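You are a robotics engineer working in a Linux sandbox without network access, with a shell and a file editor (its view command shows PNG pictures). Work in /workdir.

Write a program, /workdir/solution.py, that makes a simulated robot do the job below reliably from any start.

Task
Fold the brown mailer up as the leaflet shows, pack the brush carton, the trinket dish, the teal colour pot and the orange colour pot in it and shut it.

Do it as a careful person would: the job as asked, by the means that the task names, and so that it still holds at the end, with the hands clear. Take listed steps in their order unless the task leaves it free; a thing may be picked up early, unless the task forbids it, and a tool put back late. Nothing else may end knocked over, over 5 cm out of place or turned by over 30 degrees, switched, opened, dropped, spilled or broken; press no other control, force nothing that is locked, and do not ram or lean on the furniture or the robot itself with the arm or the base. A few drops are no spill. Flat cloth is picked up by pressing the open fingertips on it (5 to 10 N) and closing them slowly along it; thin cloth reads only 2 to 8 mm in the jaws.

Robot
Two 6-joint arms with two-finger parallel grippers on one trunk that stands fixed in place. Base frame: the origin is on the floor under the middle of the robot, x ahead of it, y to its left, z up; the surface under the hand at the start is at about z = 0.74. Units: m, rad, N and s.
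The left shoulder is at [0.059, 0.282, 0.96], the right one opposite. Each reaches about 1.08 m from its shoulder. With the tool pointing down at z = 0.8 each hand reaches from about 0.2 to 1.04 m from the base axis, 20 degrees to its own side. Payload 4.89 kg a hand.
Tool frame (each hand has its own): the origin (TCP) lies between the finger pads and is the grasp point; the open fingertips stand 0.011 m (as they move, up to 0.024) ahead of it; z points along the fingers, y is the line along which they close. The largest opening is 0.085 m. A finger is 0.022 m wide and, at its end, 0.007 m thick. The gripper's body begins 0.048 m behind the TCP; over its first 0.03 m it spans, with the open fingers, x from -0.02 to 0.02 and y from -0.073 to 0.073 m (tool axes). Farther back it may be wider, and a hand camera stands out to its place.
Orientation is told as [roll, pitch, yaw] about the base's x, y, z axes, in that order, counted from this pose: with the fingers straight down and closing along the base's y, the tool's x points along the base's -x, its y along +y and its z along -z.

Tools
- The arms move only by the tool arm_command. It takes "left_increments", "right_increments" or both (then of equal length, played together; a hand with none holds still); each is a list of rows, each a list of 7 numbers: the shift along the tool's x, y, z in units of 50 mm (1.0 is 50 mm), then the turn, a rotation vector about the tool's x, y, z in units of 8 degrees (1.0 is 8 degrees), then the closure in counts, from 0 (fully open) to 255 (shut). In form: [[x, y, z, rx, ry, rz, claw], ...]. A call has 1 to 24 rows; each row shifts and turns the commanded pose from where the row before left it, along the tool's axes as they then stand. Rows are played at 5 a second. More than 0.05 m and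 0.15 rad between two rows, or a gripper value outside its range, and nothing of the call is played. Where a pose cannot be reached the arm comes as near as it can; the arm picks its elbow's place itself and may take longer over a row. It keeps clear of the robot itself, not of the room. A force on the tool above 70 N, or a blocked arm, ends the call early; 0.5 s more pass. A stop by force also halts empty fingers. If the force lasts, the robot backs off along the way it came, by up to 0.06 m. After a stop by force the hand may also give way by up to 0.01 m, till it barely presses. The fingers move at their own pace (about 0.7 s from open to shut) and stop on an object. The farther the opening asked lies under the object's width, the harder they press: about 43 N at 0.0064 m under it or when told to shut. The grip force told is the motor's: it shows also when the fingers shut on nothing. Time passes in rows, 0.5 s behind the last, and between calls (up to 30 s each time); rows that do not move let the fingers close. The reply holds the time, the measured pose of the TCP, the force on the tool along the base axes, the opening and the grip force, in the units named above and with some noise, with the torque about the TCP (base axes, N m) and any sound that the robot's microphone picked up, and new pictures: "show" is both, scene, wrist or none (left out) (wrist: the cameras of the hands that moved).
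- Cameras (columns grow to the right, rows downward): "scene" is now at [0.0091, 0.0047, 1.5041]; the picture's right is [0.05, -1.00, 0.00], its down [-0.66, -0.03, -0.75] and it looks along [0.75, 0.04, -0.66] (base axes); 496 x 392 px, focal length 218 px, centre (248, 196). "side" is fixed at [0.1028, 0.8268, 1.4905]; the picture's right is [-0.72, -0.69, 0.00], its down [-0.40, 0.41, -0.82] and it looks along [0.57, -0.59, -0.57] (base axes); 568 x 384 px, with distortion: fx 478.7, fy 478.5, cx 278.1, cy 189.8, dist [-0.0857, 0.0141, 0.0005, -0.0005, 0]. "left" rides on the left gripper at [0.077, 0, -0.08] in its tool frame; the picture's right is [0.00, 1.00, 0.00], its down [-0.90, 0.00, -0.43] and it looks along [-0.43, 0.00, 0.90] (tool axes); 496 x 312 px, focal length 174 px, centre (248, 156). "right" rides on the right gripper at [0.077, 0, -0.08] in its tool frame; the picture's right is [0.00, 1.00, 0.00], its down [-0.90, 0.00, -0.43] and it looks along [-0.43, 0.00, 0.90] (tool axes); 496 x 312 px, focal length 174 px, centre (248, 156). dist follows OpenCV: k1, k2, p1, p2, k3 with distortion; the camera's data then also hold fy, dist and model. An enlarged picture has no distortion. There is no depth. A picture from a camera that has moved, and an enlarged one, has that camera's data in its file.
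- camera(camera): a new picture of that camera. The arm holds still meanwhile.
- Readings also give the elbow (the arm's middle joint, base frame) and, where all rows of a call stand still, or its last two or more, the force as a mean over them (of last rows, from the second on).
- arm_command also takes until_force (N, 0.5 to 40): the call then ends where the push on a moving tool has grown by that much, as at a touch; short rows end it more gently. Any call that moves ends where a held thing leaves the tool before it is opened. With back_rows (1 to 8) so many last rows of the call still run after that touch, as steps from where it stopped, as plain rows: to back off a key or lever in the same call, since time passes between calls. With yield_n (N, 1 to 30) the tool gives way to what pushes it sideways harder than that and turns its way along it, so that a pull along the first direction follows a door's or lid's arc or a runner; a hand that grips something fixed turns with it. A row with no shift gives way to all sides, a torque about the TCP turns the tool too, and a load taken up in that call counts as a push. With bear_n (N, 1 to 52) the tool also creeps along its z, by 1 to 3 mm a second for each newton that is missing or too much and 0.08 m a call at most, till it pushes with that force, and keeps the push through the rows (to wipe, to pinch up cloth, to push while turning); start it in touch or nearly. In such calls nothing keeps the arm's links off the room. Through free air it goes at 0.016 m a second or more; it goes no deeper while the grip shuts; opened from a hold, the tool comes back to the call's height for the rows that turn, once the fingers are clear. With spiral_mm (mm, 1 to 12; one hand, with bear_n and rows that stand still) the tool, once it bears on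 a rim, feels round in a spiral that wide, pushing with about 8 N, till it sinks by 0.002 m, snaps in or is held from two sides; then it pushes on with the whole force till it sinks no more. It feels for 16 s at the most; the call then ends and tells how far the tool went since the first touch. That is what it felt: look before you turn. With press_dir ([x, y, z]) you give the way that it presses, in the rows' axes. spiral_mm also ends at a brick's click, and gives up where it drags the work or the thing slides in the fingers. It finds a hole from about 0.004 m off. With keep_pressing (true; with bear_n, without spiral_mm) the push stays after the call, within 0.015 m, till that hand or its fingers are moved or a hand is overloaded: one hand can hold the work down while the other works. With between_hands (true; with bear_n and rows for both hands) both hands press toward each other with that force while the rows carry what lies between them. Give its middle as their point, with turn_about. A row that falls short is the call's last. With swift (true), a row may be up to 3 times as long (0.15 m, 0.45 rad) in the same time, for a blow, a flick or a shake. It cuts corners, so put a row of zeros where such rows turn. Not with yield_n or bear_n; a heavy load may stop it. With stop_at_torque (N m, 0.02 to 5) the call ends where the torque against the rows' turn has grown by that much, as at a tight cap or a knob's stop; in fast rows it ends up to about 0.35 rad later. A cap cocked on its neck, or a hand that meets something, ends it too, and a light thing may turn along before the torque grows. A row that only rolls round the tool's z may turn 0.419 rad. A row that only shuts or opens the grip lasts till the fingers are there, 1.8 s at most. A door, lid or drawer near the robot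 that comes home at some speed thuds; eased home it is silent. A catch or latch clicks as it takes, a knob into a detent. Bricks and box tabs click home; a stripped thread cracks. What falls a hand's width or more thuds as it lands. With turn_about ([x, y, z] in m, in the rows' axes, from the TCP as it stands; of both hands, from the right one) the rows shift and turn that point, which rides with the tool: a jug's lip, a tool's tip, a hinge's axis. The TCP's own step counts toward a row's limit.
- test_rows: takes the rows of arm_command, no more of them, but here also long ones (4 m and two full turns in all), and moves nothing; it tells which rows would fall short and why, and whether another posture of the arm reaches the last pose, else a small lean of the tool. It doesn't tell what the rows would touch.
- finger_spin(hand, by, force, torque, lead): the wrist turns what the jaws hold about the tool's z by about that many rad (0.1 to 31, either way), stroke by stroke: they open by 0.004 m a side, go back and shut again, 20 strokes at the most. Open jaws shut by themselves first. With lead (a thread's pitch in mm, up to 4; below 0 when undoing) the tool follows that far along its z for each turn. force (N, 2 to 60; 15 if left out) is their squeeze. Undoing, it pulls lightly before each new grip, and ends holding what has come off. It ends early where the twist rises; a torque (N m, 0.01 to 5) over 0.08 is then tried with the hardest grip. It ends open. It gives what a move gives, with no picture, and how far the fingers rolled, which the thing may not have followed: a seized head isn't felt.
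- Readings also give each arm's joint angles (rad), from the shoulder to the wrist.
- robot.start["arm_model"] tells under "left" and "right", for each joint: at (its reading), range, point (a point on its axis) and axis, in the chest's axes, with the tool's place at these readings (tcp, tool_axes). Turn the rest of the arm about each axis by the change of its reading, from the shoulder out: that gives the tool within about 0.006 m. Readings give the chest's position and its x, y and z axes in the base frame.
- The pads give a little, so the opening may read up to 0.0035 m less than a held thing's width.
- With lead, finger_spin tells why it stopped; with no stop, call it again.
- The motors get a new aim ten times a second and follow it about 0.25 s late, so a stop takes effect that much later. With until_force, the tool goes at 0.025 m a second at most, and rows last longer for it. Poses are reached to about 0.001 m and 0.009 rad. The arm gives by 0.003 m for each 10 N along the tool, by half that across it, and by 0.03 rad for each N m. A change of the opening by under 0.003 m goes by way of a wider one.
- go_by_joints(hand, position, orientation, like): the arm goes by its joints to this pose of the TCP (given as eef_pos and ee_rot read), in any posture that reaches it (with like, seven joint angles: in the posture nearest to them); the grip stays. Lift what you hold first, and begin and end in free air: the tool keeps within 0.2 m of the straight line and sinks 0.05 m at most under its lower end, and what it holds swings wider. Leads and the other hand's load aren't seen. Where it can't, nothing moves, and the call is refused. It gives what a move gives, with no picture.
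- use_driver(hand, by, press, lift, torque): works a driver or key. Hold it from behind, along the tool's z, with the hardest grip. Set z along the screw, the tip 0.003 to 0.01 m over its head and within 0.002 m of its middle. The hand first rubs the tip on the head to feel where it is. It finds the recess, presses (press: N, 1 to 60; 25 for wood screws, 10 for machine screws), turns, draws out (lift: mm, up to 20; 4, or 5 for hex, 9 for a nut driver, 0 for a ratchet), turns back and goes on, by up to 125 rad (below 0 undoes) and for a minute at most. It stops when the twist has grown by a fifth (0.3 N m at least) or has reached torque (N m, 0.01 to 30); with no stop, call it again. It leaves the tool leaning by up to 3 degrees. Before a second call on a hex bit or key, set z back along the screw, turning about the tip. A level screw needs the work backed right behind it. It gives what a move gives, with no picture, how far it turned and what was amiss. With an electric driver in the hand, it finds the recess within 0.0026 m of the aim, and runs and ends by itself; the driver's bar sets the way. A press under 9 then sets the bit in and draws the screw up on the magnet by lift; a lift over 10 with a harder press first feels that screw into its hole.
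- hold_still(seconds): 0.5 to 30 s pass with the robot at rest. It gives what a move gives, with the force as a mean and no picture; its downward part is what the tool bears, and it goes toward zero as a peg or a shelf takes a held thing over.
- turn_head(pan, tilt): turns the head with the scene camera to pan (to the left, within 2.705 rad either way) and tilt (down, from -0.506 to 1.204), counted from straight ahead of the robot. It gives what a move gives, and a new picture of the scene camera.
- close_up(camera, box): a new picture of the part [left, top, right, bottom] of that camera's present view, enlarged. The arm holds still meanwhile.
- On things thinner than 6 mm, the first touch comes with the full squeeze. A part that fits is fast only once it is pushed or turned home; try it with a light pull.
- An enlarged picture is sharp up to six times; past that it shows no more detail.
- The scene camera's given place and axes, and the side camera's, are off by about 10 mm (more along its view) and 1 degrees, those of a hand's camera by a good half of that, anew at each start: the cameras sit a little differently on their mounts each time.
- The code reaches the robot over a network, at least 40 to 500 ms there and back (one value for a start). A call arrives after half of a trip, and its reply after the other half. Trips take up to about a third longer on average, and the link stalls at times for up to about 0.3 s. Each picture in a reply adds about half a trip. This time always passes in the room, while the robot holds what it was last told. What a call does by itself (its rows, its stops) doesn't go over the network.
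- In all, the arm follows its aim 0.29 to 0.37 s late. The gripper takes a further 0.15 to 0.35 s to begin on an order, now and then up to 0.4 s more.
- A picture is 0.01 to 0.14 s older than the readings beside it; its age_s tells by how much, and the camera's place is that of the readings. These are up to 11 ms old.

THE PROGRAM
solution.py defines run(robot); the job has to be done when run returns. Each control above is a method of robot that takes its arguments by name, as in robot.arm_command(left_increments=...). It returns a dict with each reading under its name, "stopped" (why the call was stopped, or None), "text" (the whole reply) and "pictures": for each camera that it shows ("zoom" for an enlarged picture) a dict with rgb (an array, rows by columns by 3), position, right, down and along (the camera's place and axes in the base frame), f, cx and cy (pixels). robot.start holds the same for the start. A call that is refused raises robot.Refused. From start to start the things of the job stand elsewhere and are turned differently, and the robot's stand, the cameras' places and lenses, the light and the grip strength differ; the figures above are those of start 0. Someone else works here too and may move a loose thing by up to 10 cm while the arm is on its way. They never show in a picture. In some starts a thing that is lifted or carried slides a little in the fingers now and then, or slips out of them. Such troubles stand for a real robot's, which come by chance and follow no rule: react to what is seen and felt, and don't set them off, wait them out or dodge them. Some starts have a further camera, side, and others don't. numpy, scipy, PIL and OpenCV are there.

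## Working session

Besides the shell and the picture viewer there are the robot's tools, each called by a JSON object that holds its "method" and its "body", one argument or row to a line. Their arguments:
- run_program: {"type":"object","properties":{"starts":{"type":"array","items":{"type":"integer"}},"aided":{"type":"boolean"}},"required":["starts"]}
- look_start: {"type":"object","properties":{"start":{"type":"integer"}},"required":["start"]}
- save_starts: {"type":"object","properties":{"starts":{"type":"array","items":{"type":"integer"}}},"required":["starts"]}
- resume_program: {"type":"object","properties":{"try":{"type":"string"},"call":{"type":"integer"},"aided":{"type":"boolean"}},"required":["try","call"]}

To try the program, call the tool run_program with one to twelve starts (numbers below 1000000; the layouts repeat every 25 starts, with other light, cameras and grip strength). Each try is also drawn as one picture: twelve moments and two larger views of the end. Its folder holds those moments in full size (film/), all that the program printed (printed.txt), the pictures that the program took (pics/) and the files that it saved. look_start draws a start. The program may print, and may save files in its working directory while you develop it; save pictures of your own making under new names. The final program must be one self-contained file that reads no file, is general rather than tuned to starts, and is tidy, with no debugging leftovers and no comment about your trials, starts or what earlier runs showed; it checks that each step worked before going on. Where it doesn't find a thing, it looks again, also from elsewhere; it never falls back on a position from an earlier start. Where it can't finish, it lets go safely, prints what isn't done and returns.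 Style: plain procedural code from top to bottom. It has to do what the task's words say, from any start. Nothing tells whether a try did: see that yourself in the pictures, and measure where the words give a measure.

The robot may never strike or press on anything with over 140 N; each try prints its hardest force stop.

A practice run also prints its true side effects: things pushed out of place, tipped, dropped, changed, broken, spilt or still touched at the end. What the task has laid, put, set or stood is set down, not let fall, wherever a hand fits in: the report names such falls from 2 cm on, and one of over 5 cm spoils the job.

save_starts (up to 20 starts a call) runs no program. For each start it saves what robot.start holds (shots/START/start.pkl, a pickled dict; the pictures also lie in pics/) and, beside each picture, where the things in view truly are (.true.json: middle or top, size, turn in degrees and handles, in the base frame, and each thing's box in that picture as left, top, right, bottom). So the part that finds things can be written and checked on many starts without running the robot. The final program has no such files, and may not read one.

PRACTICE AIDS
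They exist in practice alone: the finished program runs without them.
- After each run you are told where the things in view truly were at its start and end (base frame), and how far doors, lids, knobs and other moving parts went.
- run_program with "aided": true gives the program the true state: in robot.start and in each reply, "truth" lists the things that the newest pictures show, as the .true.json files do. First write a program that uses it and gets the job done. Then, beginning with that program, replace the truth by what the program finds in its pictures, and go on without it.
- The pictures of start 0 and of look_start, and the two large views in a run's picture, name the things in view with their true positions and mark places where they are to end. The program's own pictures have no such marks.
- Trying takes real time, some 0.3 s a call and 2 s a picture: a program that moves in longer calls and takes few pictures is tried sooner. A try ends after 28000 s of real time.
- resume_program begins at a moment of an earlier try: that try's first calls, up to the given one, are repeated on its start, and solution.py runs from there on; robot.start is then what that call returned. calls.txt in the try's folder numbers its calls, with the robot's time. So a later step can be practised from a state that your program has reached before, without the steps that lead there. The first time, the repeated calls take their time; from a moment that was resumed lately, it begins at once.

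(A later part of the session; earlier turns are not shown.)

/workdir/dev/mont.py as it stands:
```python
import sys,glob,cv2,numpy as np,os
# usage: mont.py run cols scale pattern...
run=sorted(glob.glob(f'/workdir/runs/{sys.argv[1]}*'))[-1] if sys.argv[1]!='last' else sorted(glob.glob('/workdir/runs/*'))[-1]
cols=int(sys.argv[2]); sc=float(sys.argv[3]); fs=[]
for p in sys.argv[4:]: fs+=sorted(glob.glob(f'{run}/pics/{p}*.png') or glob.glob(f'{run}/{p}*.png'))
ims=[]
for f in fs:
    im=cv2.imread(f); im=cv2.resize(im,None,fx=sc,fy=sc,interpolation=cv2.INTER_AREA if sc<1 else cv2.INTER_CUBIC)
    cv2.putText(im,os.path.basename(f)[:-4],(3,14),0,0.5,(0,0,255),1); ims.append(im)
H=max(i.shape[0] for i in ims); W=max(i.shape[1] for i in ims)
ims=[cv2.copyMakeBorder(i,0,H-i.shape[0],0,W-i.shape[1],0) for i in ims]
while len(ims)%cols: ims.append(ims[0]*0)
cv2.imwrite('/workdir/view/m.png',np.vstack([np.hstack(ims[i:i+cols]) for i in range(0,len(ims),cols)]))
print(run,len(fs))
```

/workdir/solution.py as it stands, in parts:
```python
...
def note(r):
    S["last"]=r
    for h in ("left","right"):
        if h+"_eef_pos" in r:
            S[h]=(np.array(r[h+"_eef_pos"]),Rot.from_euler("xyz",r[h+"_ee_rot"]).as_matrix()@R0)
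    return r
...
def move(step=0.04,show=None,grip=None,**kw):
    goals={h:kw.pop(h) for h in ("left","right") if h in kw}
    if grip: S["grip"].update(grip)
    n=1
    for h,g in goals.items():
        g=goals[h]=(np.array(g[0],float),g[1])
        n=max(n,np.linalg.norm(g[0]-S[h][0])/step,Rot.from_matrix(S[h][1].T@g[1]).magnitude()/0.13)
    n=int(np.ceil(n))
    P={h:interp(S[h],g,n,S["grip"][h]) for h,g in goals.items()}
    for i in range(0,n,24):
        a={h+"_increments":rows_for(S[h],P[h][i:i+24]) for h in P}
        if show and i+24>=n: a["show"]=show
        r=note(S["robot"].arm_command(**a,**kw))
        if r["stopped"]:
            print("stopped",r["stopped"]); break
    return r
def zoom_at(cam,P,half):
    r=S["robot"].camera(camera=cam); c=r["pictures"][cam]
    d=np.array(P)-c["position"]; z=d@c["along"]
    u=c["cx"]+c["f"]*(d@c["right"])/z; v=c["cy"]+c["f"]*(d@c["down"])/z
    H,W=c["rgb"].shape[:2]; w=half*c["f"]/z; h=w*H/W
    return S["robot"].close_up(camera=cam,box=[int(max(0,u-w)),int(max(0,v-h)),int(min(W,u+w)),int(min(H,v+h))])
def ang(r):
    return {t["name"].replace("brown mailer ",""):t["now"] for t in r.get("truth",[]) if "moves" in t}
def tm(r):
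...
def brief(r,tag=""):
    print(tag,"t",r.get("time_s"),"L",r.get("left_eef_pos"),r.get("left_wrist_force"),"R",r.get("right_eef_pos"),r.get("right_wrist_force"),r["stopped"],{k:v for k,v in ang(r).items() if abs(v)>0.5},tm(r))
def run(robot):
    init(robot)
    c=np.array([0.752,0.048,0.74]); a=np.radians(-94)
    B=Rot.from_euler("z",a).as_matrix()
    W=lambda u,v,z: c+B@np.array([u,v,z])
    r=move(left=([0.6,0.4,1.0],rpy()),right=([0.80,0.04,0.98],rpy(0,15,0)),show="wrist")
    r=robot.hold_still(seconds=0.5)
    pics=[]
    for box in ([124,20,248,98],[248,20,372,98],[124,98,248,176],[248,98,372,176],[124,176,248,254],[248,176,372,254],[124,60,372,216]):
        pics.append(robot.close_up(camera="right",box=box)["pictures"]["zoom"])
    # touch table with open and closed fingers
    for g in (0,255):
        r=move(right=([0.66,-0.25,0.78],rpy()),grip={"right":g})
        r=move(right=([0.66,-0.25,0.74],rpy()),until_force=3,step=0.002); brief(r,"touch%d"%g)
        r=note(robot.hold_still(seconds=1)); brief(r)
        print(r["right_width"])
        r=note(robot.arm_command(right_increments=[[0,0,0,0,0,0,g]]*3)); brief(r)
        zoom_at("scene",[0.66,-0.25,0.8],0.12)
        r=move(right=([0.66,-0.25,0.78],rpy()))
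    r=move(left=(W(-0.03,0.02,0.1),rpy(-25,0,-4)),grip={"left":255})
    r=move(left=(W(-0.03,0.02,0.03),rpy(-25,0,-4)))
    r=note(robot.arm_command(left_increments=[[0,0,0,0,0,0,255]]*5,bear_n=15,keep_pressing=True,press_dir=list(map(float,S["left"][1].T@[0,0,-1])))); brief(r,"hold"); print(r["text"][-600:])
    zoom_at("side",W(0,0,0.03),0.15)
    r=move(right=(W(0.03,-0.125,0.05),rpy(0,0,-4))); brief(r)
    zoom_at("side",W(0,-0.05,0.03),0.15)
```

View /workdir/view/m.png

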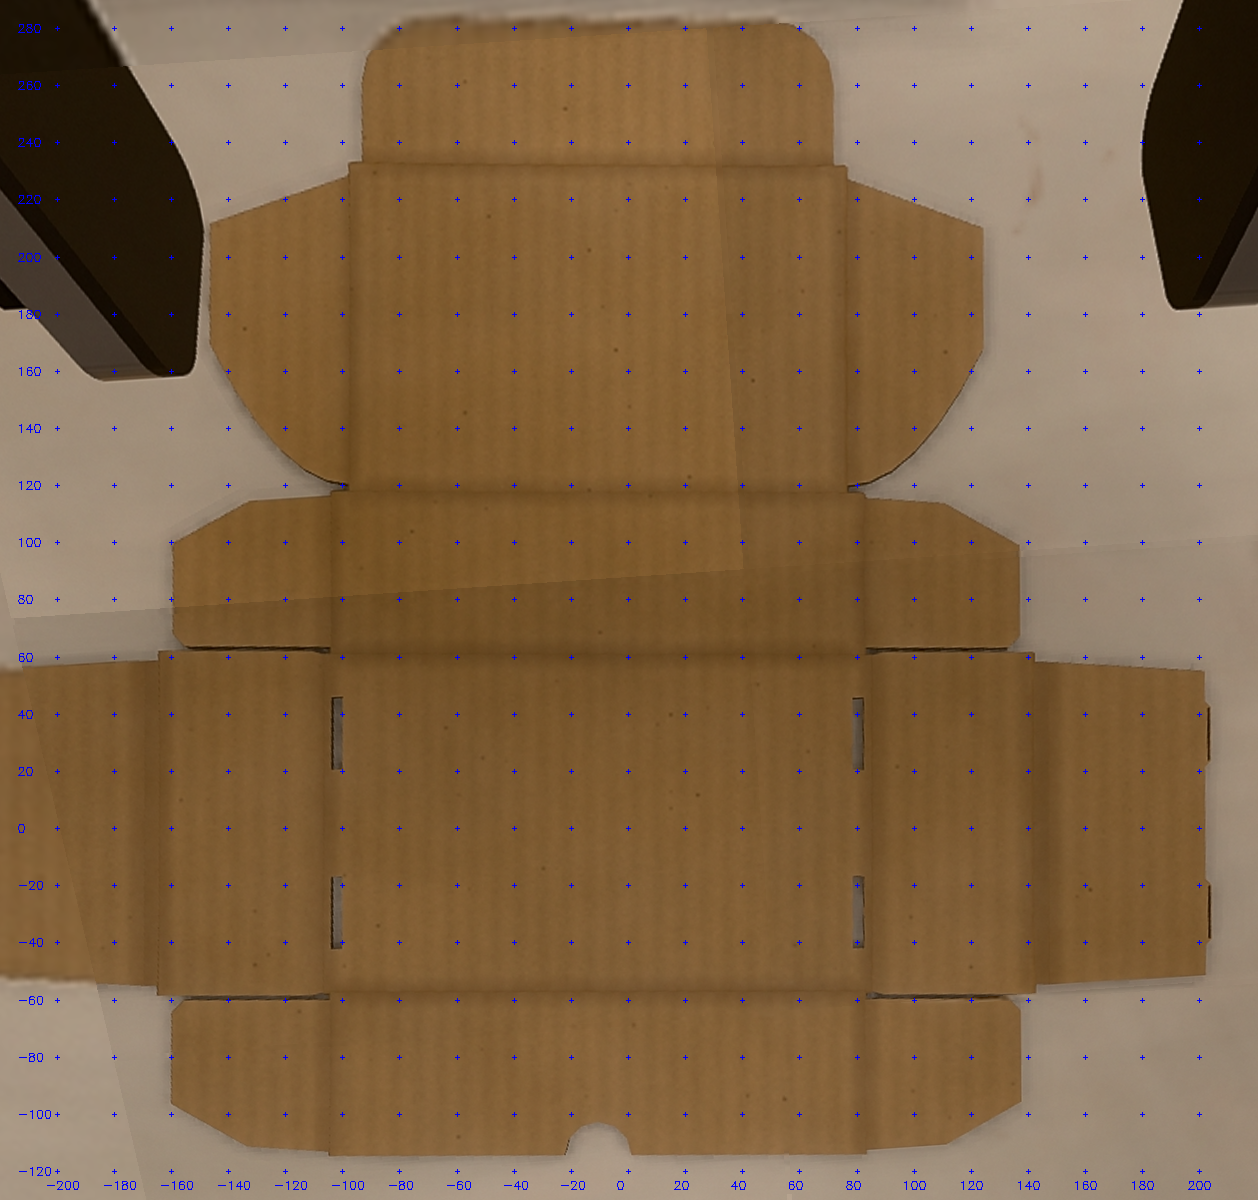

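```bash
cd /workdir; cat > dev/lib1.py <<'EOF'
import numpy as np, cv2, pickle
from scipy.spatial.transform import Rotation as Rot
np.set_printoptions(precision=1, suppress=True, linewidth=200)
R0 = np.diag([-1.0, 1.0, -1.0])
S = {}
HANDS=("left","right")
def rpy(r=0,p=0,y=0):
    return Rot.from_euler("xyz",[r,p,y],degrees=True).as_matrix()@R0
def measured(r,h):
    return (np.array(r[h+"_eef_pos"]),Rot.from_euler("xyz",r[h+"_ee_rot"]).as_matrix()@R0)
def note(r):
    if "left_eef_pos" in r: S["last"]=r
    if "truth" in r: S["truth"]=r["truth"]
    return r
def sync(hands=HANDS):
    for h in hands:
        p,R=measured(S["last"],h); f=R.T@np.array(S["last"][h+"_wrist_force"])
        if np.linalg.norm(f)>2.5: p=p-R@(f*[0.00015,0.00015,0.0003])
        S[h]=(p,R)
def init(robot,c=None,yaw=None):
    S["robot"]=robot; note(robot.start)
    if "left_eef_pos" not in robot.start: note(robot.hold_still(seconds=0.5))
    sync()
    S["grip"]={h:int(round(np.clip((0.085-S["last"][h+"_width"])/0.085*255,0,255))) for h in HANDS}
    if c is not None: setbox(c,yaw)
    else: boxtruth()
def setbox(c,yaw):
    S["c"]=np.array([c[0],c[1],0.74]); S["yaw"]=yaw; S["B"]=Rot.from_euler("z",yaw,degrees=True).as_matrix()
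def boxtruth():
    t=[t for t in S["truth"] if t["name"]=="brown mailer"][0]; setbox(t["centre"],t["yaw"])
def W(u,v,z): return S["c"]+S["B"]@np.array([u,v,z])/1000
def toB(p): return (np.array(p)-S["c"])@S["B"]*1000
def tiplen(g): return float(np.interp(g,[0,64,128,192,255],[10.8,17.5,21.5,23.5,23.9]))
def ori(spin=0,lean=0,toward=0):
    """spin: turn of the hand about the vertical from 'camera at the front'; lean: the wrist leans toward the box direction 'toward' (deg, 0=+u, 90=+v)"""
    a=np.radians(toward); ax=S["B"]@np.array([-np.sin(a),np.cos(a),0])
    return Rot.from_rotvec(ax*np.radians(lean)).as_matrix()@rpy(0,0,S["yaw"]+90+spin)
def tip(u,v,z,R,g=255,off=(0,0,0)):
    """pose with the fingertip point (plus tool offset in mm) at the box point"""
    return (W(u,v,z)-R@(np.array(off,float)+[0,0,tiplen(g)])/1000,R,g)
def rows_for(start,poses):
    p,R=start; rows=[]
    for q,Q,g in poses:
        rows.append([*(R.T@(q-p)/0.05),*(Rot.from_matrix(R.T@Q).as_rotvec()/np.radians(8)),float(g)])
        p,R=q,Q
    return [[float(x) for x in r] for r in rows]
def interp(a,b,n):
    rv=Rot.from_matrix(a[1].T@b[1]).as_rotvec()
    return [(a[0]+(b[0]-a[0])*k/n,a[1]@Rot.from_rotvec(rv*k/n).as_matrix(),b[2]) for k in range(1,n+1)]
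def go(step=40,turn=8,show=None,**kw):
    ways={h:kw.pop(h) for h in HANDS if h in kw}
    ways={h:(w if isinstance(w,list) else [w]) for h,w in ways.items()}
    m=max(len(w) for w in ways.values()); P={h:[] for h in ways}; cur={h:S[h] for h in ways}
    for k in range(m):
        n=1; goal={h:w[min(k,len(w)-1)] for h,w in ways.items()}
        for h,g in goal.items():
            n=max(n,np.linalg.norm(g[0]-cur[h][0])*1000/step,np.degrees(Rot.from_matrix(cur[h][1].T@g[1]).magnitude())/turn)
        n=int(np.ceil(n-1e-6))
        for h,g in goal.items():
            P[h]+=interp(cur[h],g,n); cur[h]=g
    n=len(next(iter(P.values())))
    for i in range(0,n,24):
        a={h+"_increments":rows_for(S[h],P[h][i:i+24]) for h in P}
        if show and i+24>=n: a["show"]=show
        r=note(S["robot"].arm_command(**a,**kw))
        for h in P:
            e=P[h][i:i+24][-1]; S[h]=e[:2]; S["grip"][h]=e[2]
        odd=[l for l in r["text"].split("\n") if any(w in l for w in ("reach","clear","short","sound","heard","click","thud","block","crack"))]
        if odd: print("  !!",odd)
        if r["stopped"] or any("short" in l or "reach" in l for l in odd):
            if "until_force" not in kw: print("  stopped",r["stopped"])
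            note(S["robot"].hold_still(seconds=0.5)); sync(P); break
    return r
def zoom(cam,P,half):
    if cam not in S.setdefault("cams",{}) or cam in HANDS: S["cams"][cam]=S["robot"].camera(camera=cam)["pictures"][cam]
    c=S["cams"][cam]
    d=np.array(P)-c["position"]; z=d@c["along"]
    u=c["cx"]+c["f"]*(d@c["right"])/z; v=c["cy"]+c["f"]*(d@c["down"])/z
    H,Wd=c["rgb"].shape[:2]; w=half/1000*c["f"]/z; h=w*H/Wd
    return note(S["robot"].close_up(camera=cam,box=[int(max(0,u-w)),int(max(0,v-h)),int(min(Wd,u+w)),int(min(H,v+h))]))
SHORT={"front wall":"F","back wall":"B","lid":"Lid","tuck flap":"Tk"}
for s in ("left","right"):
    for k,v in {"front ear":"fe","back ear":"be","outer wall":"ow","wall top":"wt","inner wall":"iw","lid wing":"wg"}.items(): SHORT[s+" "+k]=s[0].upper()+v
def ang():
    return {SHORT[t["name"].replace("brown mailer ","")]:t["now"] for t in S.get("truth",[]) if "moves" in t and "mailer" in t["name"]}
def brief(tag="",hands=HANDS):
    r=S["last"]; s=f"{tag} t{r['time_s']}"
    for h in hands:
        p,R=measured(r,h); s+=f" {h[0].upper()}{toB(p+R[:,2]*tiplen(S['grip'][h])/1000)} f{np.array(r.get(h+'_mean force',r[h+'_wrist_force']))@S['B']}"
    s+=" "+" ".join(f"{k}={v:.0f}" for k,v in sorted(ang().items()) if abs(v)>0.5)
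    for t in S.get("truth",[]):
        if t["name"]=="brown mailer":
            d=toB(t["centre"])
            if abs(d[0])+abs(d[1])>1.9 or abs(t["yaw"]-S["yaw"])>0.9 or t["tilt"]: s+=f" box{d} {t['yaw']-S['yaw']:.0f} tilt{t['tilt']}"
    print(s)
def look(tag,P=(0,0,30),half=170,cam="scene",hands=HANDS):
    zoom(cam,W(*P),half); brief(tag,hands)
def still(t=0.5): return note(S["robot"].hold_still(seconds=t))
EOF
cat dev/lib1.py - > solution.py <<'EOF'
def run(robot):
    init(robot)
    RL=ori(0,25,170)
    go(left=[tip(-40,20,100,RL),tip(-40,20,20,RL)],right=tip(40,-125,100,ori(0)))
    go(left=tip(-40,20,-0.5,RL),step=5)
    look("hold")
    for name,R,g,off in (("xface",ori(0),255,(-11,0,0)),("yface",ori(90),255,(0,-7,0)),("pad",ori(90,4,-90),0,(0,42.5,0))):
        T=lambda v,z: tip(40,v,z,R,g,off)
        go(right=[T(-125,40),T(-118,8)])
        go(right=[T(-118,0.3),T(-118,0.3)],step=4)
        r=go(right=T(-100,0.3),step=2,until_force=3); brief(name+" touch",["right"])
        v0=toB(S["right"][0]+R@(np.array(off)+[0,0,tiplen(g)])/1000)[1]; print(v0)
        L=-v0-56-1.0
        go(right=T(-56-L,0.3)); still(); brief("pushed",["right"])
        go(right=[T(-56-L*np.cos(a),0.3+L*np.sin(a)) for a in np.radians(np.arange(2,21,3))]); still()
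        look(name+" 20",(20,-90,10),90,hands=["right"])
        go(right=T(-130,25)); look(name+" rel",(20,-90,10),90,hands=["right"])
EOF
```

```text
(no output)
```

{"method": "run_program", "body": {
  "starts": [0],
  "aided": true
}}

```text
start 0: the program ran to its end; ended at 45 s after 36 calls; force stops 0; side effects: kit box is still touched; picture: runs/005_start0/film.png
truly, at the start (base frame, m): brown mailer middle [0.752, 0.048, 0.741], turned -94.0 degrees; brush carton middle [0.725, 0.344, 0.749], turned -128.0 degrees; brown mailer inside top [0.756, 0.048, 0.742], turned -94.0 degrees; trinket dish middle [0.946, 0.316, 0.75], turned -110.0 degrees; colour pot middle [0.817, -0.344, 0.75], turned -179.0 degrees; colour pot middle [0.821, -0.221, 0.75], turned -159.0 degrees; brown mailer left inner wall middle [0.764, 0.224, 0.741], turned to 0.0 degrees (shut 90.0, open 0.0); brown mailer left wall top middle [0.762, 0.195, 0.741], turned to 0.0 degrees (shut 90.0, open 0.0); brown mailer left front ear middle [0.679, 0.167, 0.741], turned to -0.0 degrees (shut 90.0, open 0.0); brown mailer left outer wall middle [0.76, 0.166, 0.741], turned to -0.0 degrees (shut 90.0, open 0.0); brass thumb nut middle [0.83, 0.415, 0.746], turned -90.0 degrees; brown mailer left back ear middle [0.841, 0.155, 0.741], turned to 0.0 degrees (shut 90.0, open 0.0); letter d block middle [0.68, 0.505, 0.76], turned 94.0 degrees; letter a block middle [0.74, 0.505, 0.76], turned -85.0 degrees; brown mailer right inner wall middle [0.739, -0.128, 0.741], turned to 0.0 degrees (shut 90.0, open 0.0); brown mailer right wall top middle [0.741, -0.099, 0.741], turned to 0.0 degrees (shut 90.0, open 0.0)
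truly, at the end (base frame, m): brown mailer middle [0.762, 0.048, 0.741], turned -93.0 degrees; brush carton middle [0.725, 0.344, 0.749], turned -128.0 degrees; brown mailer inside top [0.766, 0.048, 0.742], turned -93.0 degrees; trinket dish middle [0.946, 0.316, 0.75], turned -110.0 degrees; colour pot middle [0.817, -0.344, 0.75], turned -179.0 degrees; colour pot middle [0.821, -0.221, 0.75], turned -159.0 degrees; brown mailer front wall middle [0.679, 0.052, 0.741], turned to 0.1 degrees (shut 90.0, open 0.0); brown mailer left outer wall middle [0.768, 0.166, 0.741], turned to 0.0 degrees (shut 90.0, open 0.0); brown mailer right front ear middle [0.675, -0.061, 0.741], turned to 0.0 degrees (shut 90.0, open 0.0); brown mailer back wall middle [0.845, 0.044, 0.741], turned to -0.0 degrees (shut 90.0, open 0.0); brown mailer left back ear middle [0.849, 0.157, 0.741], turned to 0.0 degrees (shut 90.0, open 0.0); brown mailer left wall top middle [0.769, 0.195, 0.741], turned to -0.0 degrees (shut 90.0, open 0.0); brown mailer left front ear middle [0.686, 0.165, 0.741], turned to 0.0 degrees (shut 90.0, open 0.0); brown mailer left inner wall middle [0.77, 0.224, 0.741], turned to -0.0 degrees (shut 90.0, open 0.0); brown mailer right outer wall middle [0.756, -0.07, 0.741], turned to 0.0 degrees (shut 90.0, open 0.0); brown mailer right wall top middle [0.755, -0.099, 0.741], turned to 0.0 degrees (shut 90.0, open 0.0)
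truly, parts that move: brown mailer left inner wall turns from 90 (shut) to 0 (open) degrees: 0 at the start, 0 to 0 on the way, -0 at the end; brown mailer left wall top turns from 90 (shut) to 0 (open) degrees: 0 at the start, 0 to 0 on the way, -0 at the end; brown mailer left front ear turns from 90 (shut) to 0 (open) degrees: -0 at the start, -0 to -0 on the way, 0 at the end; brown mailer left outer wall turns from 90 (shut) to 0 (open) degrees: -0 at the start, -0 to -0 on the way, 0 at the end; brown mailer left back ear turns from 90 (shut) to 0 (open) degrees: 0 at the start, 0 to 0 on the way, 0 at the end; brown mailer right inner wall turns from 90 (shut) to 0 (open) degrees: 0 at the start, 0 to 0 on the way, 0 at the end; brown mailer right wall top turns from 90 (shut) to 0 (open) degrees: 0 at the start, 0 to 0 on the way, 0 at the end; brown mailer back wall turns from 90 (shut) to 0 (open) degrees: -0 at the start, -0 to -0 on the way, -0 at the end
hold t4.5 L[-40.   19.9   3.1] f[-1.2 -2.1  7.5] R[  39.  -126.7  100.5] f[ 0.3  0.1 -0.7] 
xface touch t11.1 R[  40.1 -119.9    0.4] f[0.1 0.1 0.1]  box[-0.1  2.   1. ] 0 tilt0
-108.9903159391397
pushed t13.3 R[  40.3 -119.     0. ] f[-0.1  0.1 -0.2]  box[-0.1  2.   1. ] 0 tilt0
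xface 20 t16.7 R[  39.8 -116.2   17.9] f[-0.3 -0.1 -0.2]  box[-0.1  2.   1. ] 0 tilt0
xface rel t17.9 R[  39.9 -140.8   25.4] f[-0.5 -0.8 -0.7]  box[-0.1  2.   1. ] 0 tilt0
yface touch t25.6 R[  40.5 -124.6    0.1] f[-0.   0.2  0. ]  box[-0.1  2.   1. ] 0 tilt0
-117.58608621770927
pushed t27.8 R[  39.4 -123.9    0.1] f[-0.1  0.3  0.1]  box[-0.1  2.   1. ] 0 tilt0
yface 20 t31.2 R[  39.1 -120.    20.9] f[ 0.1 -0.   0.2]  box[-0.1  2.   1. ] 0 tilt0
yface rel t32.5 R[  40.  -136.2   25. ] f[-0.   0.4  0. ]  box[-0.1  2.   1. ] 0 tilt0
pad touch t38.1 R[ 39.1 -57.4   3.3] f[0.3 0.1 0.5]  box[-0.6  9.   1. ] 1 tilt0
-99.99999999999996
pushed t40.3 R[ 39.  -56.5   3.5] f[ 0.2 -0.4 -0.2]  box[-0.7 10.   1. ] 1 tilt0
pad 20 t43.7 R[ 38.9 -54.1  18. ] f[-0.1  0.1 -0.1]  box[-0.7 10.   1. ] 1 tilt0
pad rel t45.0 R[ 39.6 -88.   27.9] f[0.4 0.2 0.5]  box[-0.7 10.   1. ] 1 tilt0
```

```bash
cd /workdir; python3 dev/mont.py last 3 1 0*_zoom
```

```text
/workdir/runs/005_start0 7
```

View /workdir/view/m.png

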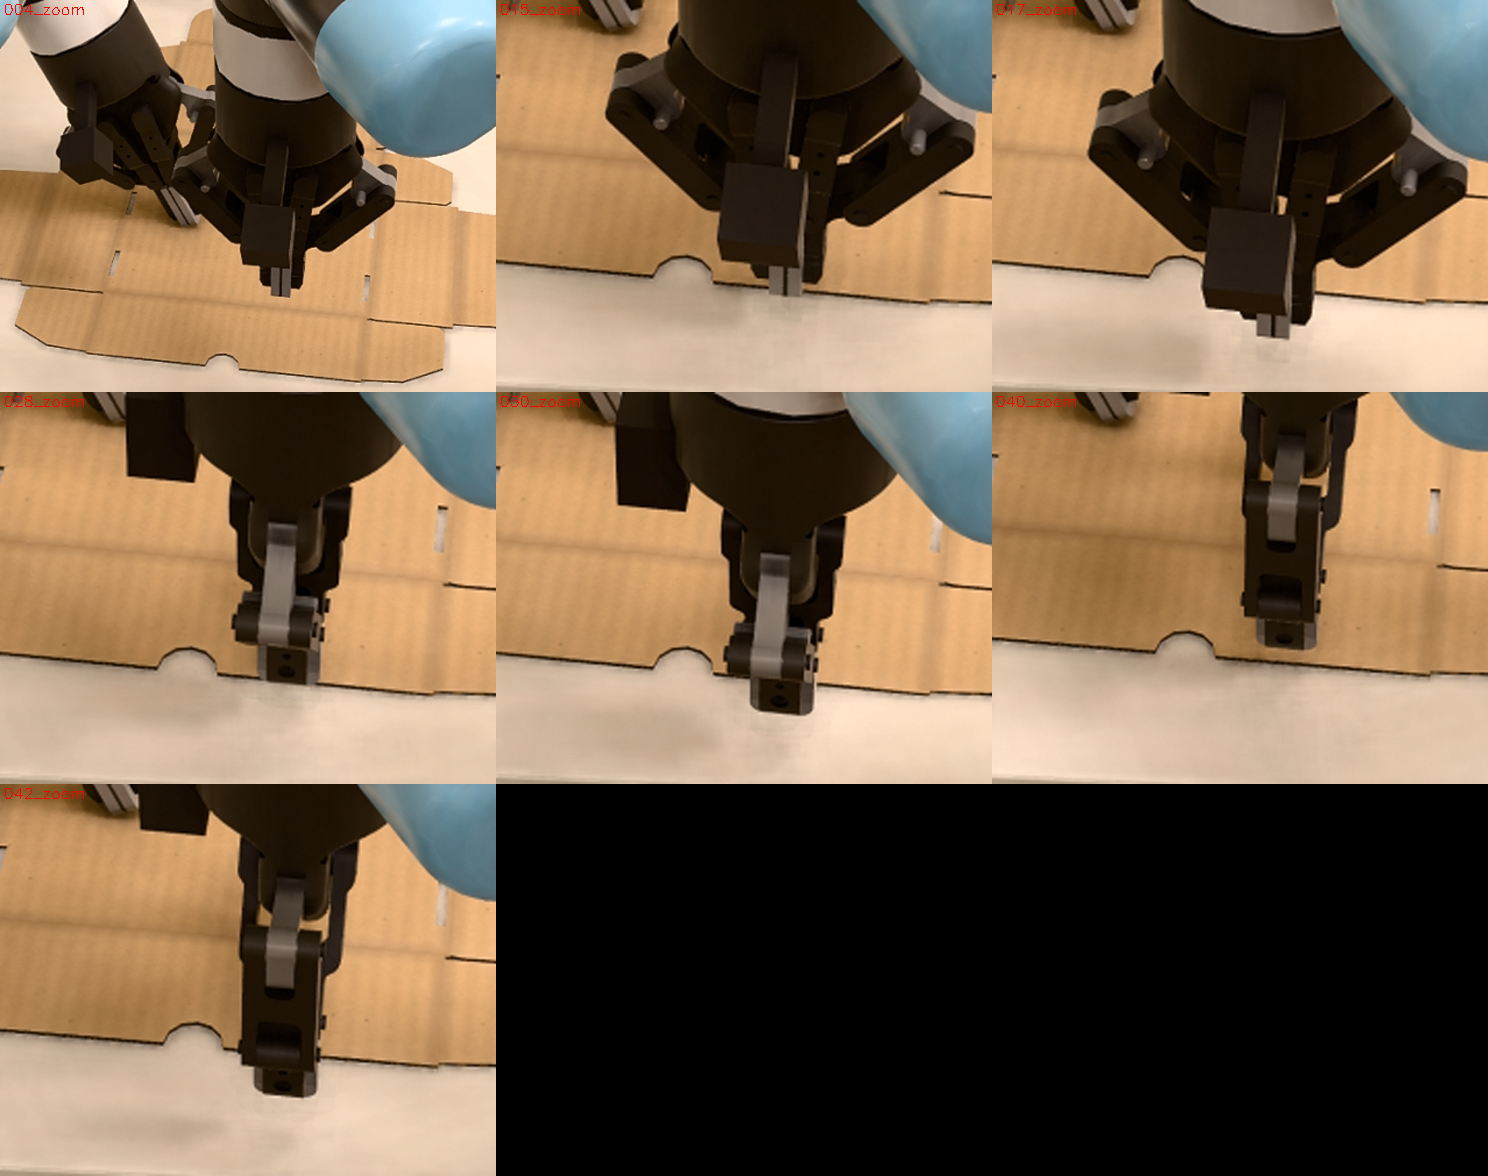

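```bash
cd /workdir; cat dev/lib1.py - > solution.py <<'EOF'
def run(robot):
    init(robot)
    RL=ori(0,20,170)
    go(left=[tip(-30,20,100,RL),tip(-30,20,20,RL)],right=tip(40,-125,100,ori(0)))
    go(left=tip(-30,20,-6,RL),step=5); still()
    look("hold")
    for name,R,g,off in (("xface",ori(0),255,(-11,0,0)),("yface",ori(90),255,(0,-7,0)),("pad",ori(90,4,-90),0,(0,42.5,0))):
        T=lambda v,z: tip(40,v,z,R,g,off)
        go(right=[T(-125,40),T(-118,8)])
        go(right=[T(-118,0.5),T(-118,0.5)],step=4)
        for v in (-112,-110,-109,-108,-107,-106):
            go(right=T(v,0.5),step=2); r=still(); brief(f"{name} {v}")
            if (np.array(r["right_mean force"] if "right_mean force" in r else r["right_wrist_force"])@S["B"])[1]<-5: break
        L=-v-56
        for b in (4,8,14,20):
            a=np.radians(b)
            go(right=T(-56-L*np.cos(a),0.5+L*np.sin(a)),step=1.5); still()
            look(name+f" {b}",(20,-90,10),90,hands=["right"])
        go(right=T(-130,25)); look(name+" rel",(20,-90,10),90,hands=["right"])
EOF
```

```text
(no output)
```

{"method": "run_program", "body": {
  "starts": [0],
  "aided": true
}}

```text
start 0: the program ran to its end; ended at 98 s after 89 calls; force stops 0; side effects: kit box is still touched; picture: runs/006_start0/film.png
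truly, at the start (base frame, m): brown mailer middle [0.752, 0.048, 0.741], turned -94.0 degrees; brush carton middle [0.725, 0.344, 0.749], turned -128.0 degrees; brown mailer inside top [0.756, 0.048, 0.742], turned -94.0 degrees; trinket dish middle [0.946, 0.316, 0.75], turned -110.0 degrees; colour pot middle [0.817, -0.344, 0.75], turned -179.0 degrees; colour pot middle [0.821, -0.221, 0.75], turned -159.0 degrees; brown mailer left inner wall middle [0.764, 0.224, 0.741], turned to 0.0 degrees (shut 90.0, open 0.0); brown mailer left wall top middle [0.762, 0.195, 0.741], turned to 0.0 degrees (shut 90.0, open 0.0); brown mailer left front ear middle [0.679, 0.167, 0.741], turned to -0.0 degrees (shut 90.0, open 0.0); brown mailer left outer wall middle [0.76, 0.166, 0.741], turned to -0.0 degrees (shut 90.0, open 0.0); brass thumb nut middle [0.83, 0.415, 0.746], turned -90.0 degrees; brown mailer left back ear middle [0.841, 0.155, 0.741], turned to 0.0 degrees (shut 90.0, open 0.0); letter d block middle [0.68, 0.505, 0.76], turned 94.0 degrees; letter a block middle [0.74, 0.505, 0.76], turned -85.0 degrees; brown mailer right inner wall middle [0.739, -0.128, 0.741], turned to 0.0 degrees (shut 90.0, open 0.0); brown mailer right wall top middle [0.741, -0.099, 0.741], turned to 0.0 degrees (shut 90.0, open 0.0)
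truly, at the end (base frame, m): brown mailer middle [0.754, 0.048, 0.741], turned -94.0 degrees; brush carton middle [0.725, 0.344, 0.749], turned -128.0 degrees; brown mailer inside top [0.758, 0.047, 0.742], turned -94.0 degrees; trinket dish middle [0.946, 0.316, 0.75], turned -110.0 degrees; colour pot middle [0.817, -0.344, 0.75], turned -179.0 degrees; colour pot middle [0.821, -0.221, 0.75], turned -159.0 degrees; brown mailer front wall middle [0.672, 0.053, 0.741], turned to 0.0 degrees (shut 90.0, open 0.0); brown mailer back wall middle [0.837, 0.043, 0.741], turned to 0.0 degrees (shut 90.0, open 0.0); brown mailer right front ear middle [0.666, -0.06, 0.741], turned to -0.0 degrees (shut 90.0, open 0.0); brown mailer left outer wall middle [0.762, 0.165, 0.741], turned to 0.0 degrees (shut 90.0, open 0.0); brown mailer left back ear middle [0.843, 0.155, 0.741], turned to 0.0 degrees (shut 90.0, open 0.0); brown mailer left wall top middle [0.763, 0.195, 0.741], turned to -0.0 degrees (shut 90.0, open 0.0); brown mailer right outer wall middle [0.747, -0.07, 0.741], turned to 0.0 degrees (shut 90.0, open 0.0); brown mailer left front ear middle [0.68, 0.165, 0.741], turned to 0.0 degrees (shut 90.0, open 0.0); brown mailer left inner wall middle [0.765, 0.223, 0.741], turned to -0.0 degrees (shut 90.0, open 0.0); brown mailer right wall top middle [0.745, -0.099, 0.741], turned to -0.0 degrees (shut 90.0, open 0.0)
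truly, parts that move: brown mailer left inner wall turns from 90 (shut) to 0 (open) degrees: 0 at the start, 0 to 0 on the way, -0 at the end; brown mailer left wall top turns from 90 (shut) to 0 (open) degrees: 0 at the start, 0 to 0 on the way, -0 at the end; brown mailer left front ear turns from 90 (shut) to 0 (open) degrees: -0 at the start, -0 to -0 on the way, 0 at the end; brown mailer left outer wall turns from 90 (shut) to 0 (open) degrees: -0 at the start, -0 to -0 on the way, 0 at the end; brown mailer left back ear turns from 90 (shut) to 0 (open) degrees: 0 at the start, 0 to 0 on the way, 0 at the end; brown mailer right inner wall turns from 90 (shut) to 0 (open) degrees: 0 at the start, 0 to 0 on the way, 0 at the end; brown mailer right wall top turns from 90 (shut) to 0 (open) degrees: 0 at the start, 0 to 0 on the way, -0 at the end; brown mailer back wall turns from 90 (shut) to 0 (open) degrees: -0 at the start, -0 to -0 on the way, 0 at the end
   18.6] f[-0.4  0.2 -0.1]  box[-0.1  2.   1. ] 0 tilt0
xface rel t36.6 R[  39.3 -140.5   24.3] f[ 0.3 -0.3  1. ]  box[-0.1  2.   1. ] 0 tilt0
yface -112 t44.2 L[-30.8  22.7   2.4] f[-0.7  0.4 16.8] R[  40.6 -118.9    0.6] f[ 0.  -0.1 -0.1]  box[-0.1  2.   1. ] 0 tilt0
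yface -110 t46.4 L[-30.8  22.7   2.4] f[-0.6  0.1 16.9] R[  40.6 -116.9    0.4] f[ 0.1 -0.1 -0.2]  box[-0.1  2.   1. ] 0 tilt0
yface -109 t48.5 L[-30.8  22.7   2.4] f[-0.6  0.6 16.7] R[  40.4 -116.1    0.7] f[ 0.   0.  -0.2]  box[-0.1  2.   1. ] 0 tilt0
yface -108 t50.8 L[-30.8  22.7   2.4] f[-0.5  0.6 17. ] R[  40.  -114.7    0.6] f[ 0.2  0.1 -0.1]  box[-0.1  2.   1. ] 0 tilt0
yface -107 t53.0 L[-30.8  22.7   2.4] f[-0.6  0.4 16.7] R[  40.  -114.1    0.8] f[-0.1  0.1 -0. ]  box[-0.1  2.   1. ] 0 tilt0
yface -106 t55.2 L[-30.8  22.7   2.4] f[-0.3  0.5 16.9] R[  40.  -113.2    0.3] f[ 0.6 -1.7 -0.5]  box[-0.1  2.   1. ] 0 tilt0
yface 4 t57.7 R[  40.1 -112.9    3.7] f[ 0.5 -2.5 -0.6] F=4 box[-0.1  2.   1. ] 0 tilt0
yface 8 t60.5 R[  39.8 -112.2    7.6] f[ 0.  -0.1  0. ] F=1 box[-0.1  2.   1. ] 0 tilt0
yface 14 t63.6 R[  39.7 -111.5   12.2] f[0.1 0.2 0.2] F=1 box[-0.1  2.   1. ] 0 tilt0
yface 20 t66.6 R[  39.8 -109.7   18. ] f[ 0.2 -0.   0. ] F=1 box[-0.1  2.   1. ] 0 tilt0
yface rel t67.9 R[  39.8 -136.3   26.1] f[0.1 0.2 0.1] F=1 box[-0.1  2.   1. ] 0 tilt0
pad -112 t73.6 L[-30.7  22.8   2.4] f[-0.2  0.6 16.8] R[ 40.2 -69.6   4.1] f[ 0.2  0.1 -0. ] F=1 box[-0.1  2.   1. ] 0 tilt0
pad -110 t75.8 L[-30.7  22.8   2.4] f[-0.3  0.3 16.9] R[ 40.  -67.9   3.3] f[ 0.1 -0.   0.2] F=1 box[-0.1  2.   1. ] 0 tilt0
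pad -109 t77.9 L[-30.7  22.8   2.4] f[-0.6  0.3 17.1] R[ 40.  -66.5   4.1] f[0.3 0.1 0.2] F=1 box[-0.1  2.   1. ] 0 tilt0
pad -108 t80.1 L[-30.7  22.8   2.4] f[-0.3  0.4 16.7] R[ 40.8 -65.8   3.5] f[ 0.2 -0.2  0. ] F=1 box[-0.1  2.   1. ] 0 tilt0
pad -107 t82.2 L[-30.6  22.7   2.4] f[-0.5  0.6 16.9] R[ 40.6 -64.9   3.8] f[-0.  -0.1  0.2] F=1 box[-0.1  2.   1. ] 0 tilt0
pad -106 t84.4 L[-30.6  22.8   2.4] f[-0.5  0.9 16.7] R[ 39.8 -64.3   3.9] f[-0.4 -3.  -0.4] F=1 box[-0.1  2.   1. ] 0 tilt0
pad 4 t87.0 R[ 40.1 -63.8   7.7] f[ 0.4 -2.5 -0.4] F=4 box[-0.1  2.   1. ] 0 tilt0
pad 8 t89.8 R[ 40.2 -63.8  10.4] f[ 0.2 -2.8 -1. ] F=7 box[-0.1  2.   1. ] 0 tilt0
pad 14 t92.9 R[ 40.1 -62.5  16.3] f[-0.1  0.1 -0.1]  box[-0.1  2.   1. ] 0 tilt0
pad 20 t95.9 R[ 40.3 -60.4  21.1] f[-0.2  0.  -0.1]  box[-0.1  2.   1. ] 0 tilt0
pad rel t97.2 R[ 40.6 -88.   28.3] f[-0.2  0.2 -0.7]  box[-0.1  2.   1. ] 0 tilt0
```

```bash
cd /workdir; head -12 runs/006*/printed.txt
```

```text
hold t5.9 L[-30.6  20.8   2.4] f[-0.8 -6.6 18. ] R[  39.2 -126.8  100.5] f[ 0.2 -0.1  0. ] 
xface -112 t11.8 L[-30.7  21.1   2.4] f[-0.5 -5.4 17.5] R[  39.9 -123.8    0.7] f[0.  0.2 0.4] 
xface -110 t14.0 L[-30.6  21.1   2.4] f[-0.3 -5.3 17.2] R[  39.7 -121.2    0.6] f[0.2 0.  0.1] 
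xface -109 t16.1 L[-30.5  21.6   2.4] f[-0.2 -3.7 17.5] R[  40.2 -120.4    0.6] f[ 0.3 -2.2  0.4] 
xface -108 t18.3 L[-30.5  21.9   2.4] f[-0.5 -2.5 17.4] R[  40.4 -120.     0.8] f[ 1.3 -4.  -0. ] 
xface -107 t20.6 L[-30.5  22.1   2.4] f[-0.2 -2.  17.2] R[  40.5 -119.9    0.5] f[ 1.1 -5.   1. ] 
xface -106 t22.8 L[-30.7  22.5   2.4] f[-0.5 -0.3 16.9] R[  40.6 -118.6    0.5] f[ 2.1 -5.4  0.2]  box[-0.1  2.   1. ] 0 tilt0
xface 4 t25.4 R[  40.8 -118.4    3.2] f[ 0.9 -4.9 -0.3] F=3 box[-0.1  2.   1. ] 0 tilt0
xface 8 t28.3 R[  40.7 -117.9    7. ] f[ 1.2 -4.7 -0.7] F=7 box[-0.1  2.   1. ] 0 tilt0
xface 14 t31.4 R[  39.7 -116.2   12.8] f[ 0.1 -0.3  0.1]  box[-0.1  2.   1. ] 0 tilt0
xface 20 t34.4 R[  39.8 -114.6   18.6] f[-0.4  0.2 -0.1]  box[-0.1  2.   1. ] 0 tilt0
xface rel t36.6 R[  39.3 -140.5   24.3] f[ 0.3 -0.3  1. ]  box[-0.1  2.   1. ] 0 tilt0
```

```bash
cd /workdir; cat dev/lib1.py - > solution.py <<'EOF'
def run(robot):
    init(robot)
    RL=ori(0,20,170)
    go(left=[tip(-30,20,100,RL),tip(-30,20,20,RL)],right=tip(40,-125,100,ori(0)))
    go(left=tip(-30,20,-11,RL),step=5); still()
    look("hold")
    R,g,off=ori(0),255,(-11,0,0)
    T=lambda v,z: tip(40,v,z,R,g,off)
    def A(b,L): return T(-56-L*np.cos(np.radians(b)),0.2+L*np.sin(np.radians(b)))
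    go(right=[T(-125,40),T(-115,8)])
    go(right=[T(-115,0.2),T(-105,0.2)],step=3); still(); brief("pushed")
    last=0
    for b in (10,20,30,45):
        go(right=[A(x,49) for x in np.arange(last+2.5,b+0.1,2.5)]); last=b; still()
        look(f" {b}",(20,-90,10),90,hands=["right"])
    go(right=T(-130,25)); look(" rel",(20,-90,10),90,hands=["right"]); still(3); look(" rel",(20,-90,10),90,hands=["right"])
    go(right=T(-130,5))
    for b in (60,75,90):
        go(right=T(-57-25/np.tan(np.radians(b)),25),step=8); still(); look(f" {b}",(20,-70,30),120,hands=["right"])
    go(right=T(-110,25)); look(" rel",(20,-70,30),120,hands=["right"]); still(3); look(" rel",(20,-70,30),120,hands=["right"])
    for b in (90,105,120):
        go(right=T(-57-35/np.tan(np.radians(b)),35),step=8); still(); look(f" {b}",(20,-70,30),120,hands=["right"])
    go(right=T(-110,35)); look(" rel",(20,-70,30),120,hands=["right"]); still(10); look(" rel",(20,-70,30),120,hands=["right"])
EOF
```

```text
(no output)
```

{"method": "run_program", "body": {
  "starts": [0],
  "aided": true
}}

```text
start 0: the program ran to its end; ended at 67 s after 51 calls; force stops 0; side effects: kit box is still touched; picture: runs/007_start0/film.png
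truly, at the start (base frame, m): brown mailer middle [0.752, 0.048, 0.741], turned -94.0 degrees; brush carton middle [0.725, 0.344, 0.749], turned -128.0 degrees; brown mailer inside top [0.756, 0.048, 0.742], turned -94.0 degrees; trinket dish middle [0.946, 0.316, 0.75], turned -110.0 degrees; colour pot middle [0.817, -0.344, 0.75], turned -179.0 degrees; colour pot middle [0.821, -0.221, 0.75], turned -159.0 degrees; brown mailer left inner wall middle [0.764, 0.224, 0.741], turned to 0.0 degrees (shut 90.0, open 0.0); brown mailer left wall top middle [0.762, 0.195, 0.741], turned to 0.0 degrees (shut 90.0, open 0.0); brown mailer left front ear middle [0.679, 0.167, 0.741], turned to -0.0 degrees (shut 90.0, open 0.0); brown mailer left outer wall middle [0.76, 0.166, 0.741], turned to -0.0 degrees (shut 90.0, open 0.0); brass thumb nut middle [0.83, 0.415, 0.746], turned -90.0 degrees; brown mailer left back ear middle [0.841, 0.155, 0.741], turned to 0.0 degrees (shut 90.0, open 0.0); letter d block middle [0.68, 0.505, 0.76], turned 94.0 degrees; letter a block middle [0.74, 0.505, 0.76], turned -85.0 degrees; brown mailer right inner wall middle [0.739, -0.128, 0.741], turned to 0.0 degrees (shut 90.0, open 0.0); brown mailer right wall top middle [0.741, -0.099, 0.741], turned to 0.0 degrees (shut 90.0, open 0.0)
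truly, at the end (base frame, m): brown mailer middle [0.767, 0.048, 0.741], turned -90.0 degrees; brush carton middle [0.725, 0.344, 0.749], turned -128.0 degrees; brown mailer inside top [0.771, 0.048, 0.742], turned -90.0 degrees; trinket dish middle [0.946, 0.316, 0.75], turned -110.0 degrees; colour pot middle [0.817, -0.344, 0.75], turned -179.0 degrees; colour pot middle [0.821, -0.221, 0.75], turned -159.0 degrees; brown mailer front wall middle [0.694, 0.047, 0.761], turned to 50.0 degrees (shut 90.0, open 0.0); brown mailer back wall middle [0.85, 0.048, 0.741], turned to 0.0 degrees (shut 90.0, open 0.0); brown mailer left outer wall middle [0.766, 0.166, 0.741], turned to 0.5 degrees (shut 90.0, open 0.0); brown mailer left back ear middle [0.848, 0.161, 0.741], turned to 0.1 degrees (shut 90.0, open 0.0); brown mailer right front ear middle [0.695, -0.066, 0.76], turned to -0.0 degrees (shut 90.0, open 0.0); brown mailer left wall top middle [0.766, 0.195, 0.742], turned to -0.1 degrees (shut 90.0, open 0.0); brown mailer left front ear middle [0.694, 0.16, 0.76], turned to 0.0 degrees (shut 90.0, open 0.0); brown mailer left inner wall middle [0.766, 0.224, 0.742], turned to -0.1 degrees (shut 90.0, open 0.0); brown mailer lid middle [0.932, 0.048, 0.741], turned to -0.1 degrees (shut 90.0, open 0.0); brown mailer right outer wall middle [0.768, -0.07, 0.741], turned to 0.2 degrees (shut 90.0, open 0.0)
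truly, parts that move: brown mailer left inner wall turns from 90 (shut) to 0 (open) degrees: 0 at the start, -0.1 to 0 on the way, -0.1 at the end; brown mailer left wall top turns from 90 (shut) to 0 (open) degrees: 0 at the start, -0.1 to 0 on the way, -0.1 at the end; brown mailer left front ear turns from 90 (shut) to 0 (open) degrees: -0 at the start, -0 to -0 on the way, 0 at the end; brown mailer left outer wall turns from 90 (shut) to 0 (open) degrees: -0 at the start, -0 to 0.6 on the way, 0.5 at the end; brown mailer left back ear turns from 90 (shut) to 0 (open) degrees: 0 at the start, 0 to 0.1 on the way, 0.1 at the end; brown mailer right inner wall turns from 90 (shut) to 0 (open) degrees: 0 at the start, 0 to 0 on the way, 0 at the end; brown mailer right wall top turns from 90 (shut) to 0 (open) degrees: 0 at the start, 0 to 0 on the way, -0 at the end; brown mailer back wall turns from 90 (shut) to 0 (open) degrees: -0 at the start, -0 to 0.1 on the way, 0 at the end
hold t6.1 L[-29.8  20.9   2.2] f[ -1.2 -10.3  28.5] R[  38.9 -126.5  100.5] f[-0.2  0.1 -0. ] 
pushed t12.3 L[-30.   23.    2.3] f[-1.4 -4.2 26.5] R[  41.1 -118.3    0.5] f[ 3.4 -6.9  0.7]  box[-0.1  2.   1. ] 0 tilt0
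 10 t15.1 R[  40.9 -117.5    7.6] f[ 3.  -6.4 -0.4] F=8 box[-0.1  2.   1. ] 0 tilt0
 20 t18.1 R[  40.8 -115.3   14.9] f[ 2.6 -7.  -0.2] F=15 box[-0.2  3.   1. ] 0 tilt0
 30 t21.3 R[  41.2 -111.8   23.8] f[ 1.1 -6.9  0.8] F=25 box[-0.2  3.   1. ] 1 tilt0
 45 t24.7 R[  40.8 -103.7   35.6] f[ 2.1 -7.6  3.7] F=40 box[-0.3  4.   1. ] 1 tilt0
 rel t26.3 R[  39.9 -140.7   24.4] f[-1.1 -0.5  0.2] F=17 box[-0.3  4.   1. ] 1 tilt0
 rel t30.2 R[  40.  -141.2   24.8] f[-0.  0.  0.] F=17 box[-0.3  4.   1. ] 1 tilt0
 60 t35.1 R[ 39.5 -84.2  25.3] f[ 0.3 -4.9  3. ] F=50 Low=1 box[-1. 15.  1.] 4 tilt0
 75 t37.5 R[ 39.1 -75.1  25.8] f[-1.  -3.1  1.5] F=62 Low=1 box[-1. 15.  1.] 4 tilt0
 90 t40.0 R[ 39.6 -68.   25. ] f[ 0.8 -2.2  0.4] F=70 Low=1 box[-1. 15.  1.] 4 tilt0
 rel t41.4 R[  39.7 -121.    24.8] f[-0.4 -0.3  0.4] F=36 Low=1 box[-1. 15.  1.] 4 tilt0
 rel t45.4 R[  39.5 -120.8   25. ] f[0.1 0.1 0. ] F=36 Low=1 box[-1. 15.  1.] 4 tilt0
 90 t49.0 R[ 40.3 -68.1  35.5] f[ 0.6 -2.4  0.9] F=70 Low=1 box[-1. 15.  1.] 4 tilt0
 105 t51.6 R[ 39.9 -58.1  35.1] f[ 0.2 -1.9  0. ] F=81 Low=1 box[-1. 15.  1.] 4 tilt0
 120 t54.3 R[ 39.7 -47.   35.6] f[-0.9 -2.3  0.2] F=95 Low=1 box[-1. 15.  1.] 4 tilt0
 rel t55.8 R[  41.1 -121.    34.5] f[ 0.7 -0.4 -0.2] F=50 Low=1 box[-1. 15.  1.] 4 tilt0
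 rel t66.8 R[  40.9 -120.9   34.4] f[ 0. -0.  0.] F=50 box[-1. 15.  1.] 4 tilt0
```

```bash
cd /workdir; cat dev/lib1.py - > solution.py <<'EOF'
def run(robot):
    init(robot,[0.767,0.048],-90)
    RL=ori(0,20,170)
    go(left=[tip(-30,15,20,RL),tip(-30,30,20,RL)])
    go(left=tip(-30,30,-8,RL),step=5); still()
    look("hold")
    R,g,off=ori(0),255,(-11,0,0)
    T=lambda v,z: tip(40,v,z,R,g,off)
    def A(b,L=40):
        b=np.radians(b); return T(-56-L*np.cos(b)-np.sin(b),1+L*np.sin(b)-np.cos(b))
    lk=lambda t: look(t,(20,-40,30),120,hands=["right"])
    def fold(b,wait=0.5):
        go(right=[T(-110,25)]+[A(x) for x in np.linspace(45,b,10)]); still(wait); lk(f"at {b} wait {wait}")
        go(right=[A(x) for x in np.linspace(b,45,5)]+[T(-110,25)]); lk("   rel")
    fold(95); fold(95); fold(95,20); fold(120); fold(120,10); fold(140); fold(160); fold(160); fold(178); fold(178,10); fold(181,5)
    still(20); lk("later")
EOF
```

```text
(no output)
```

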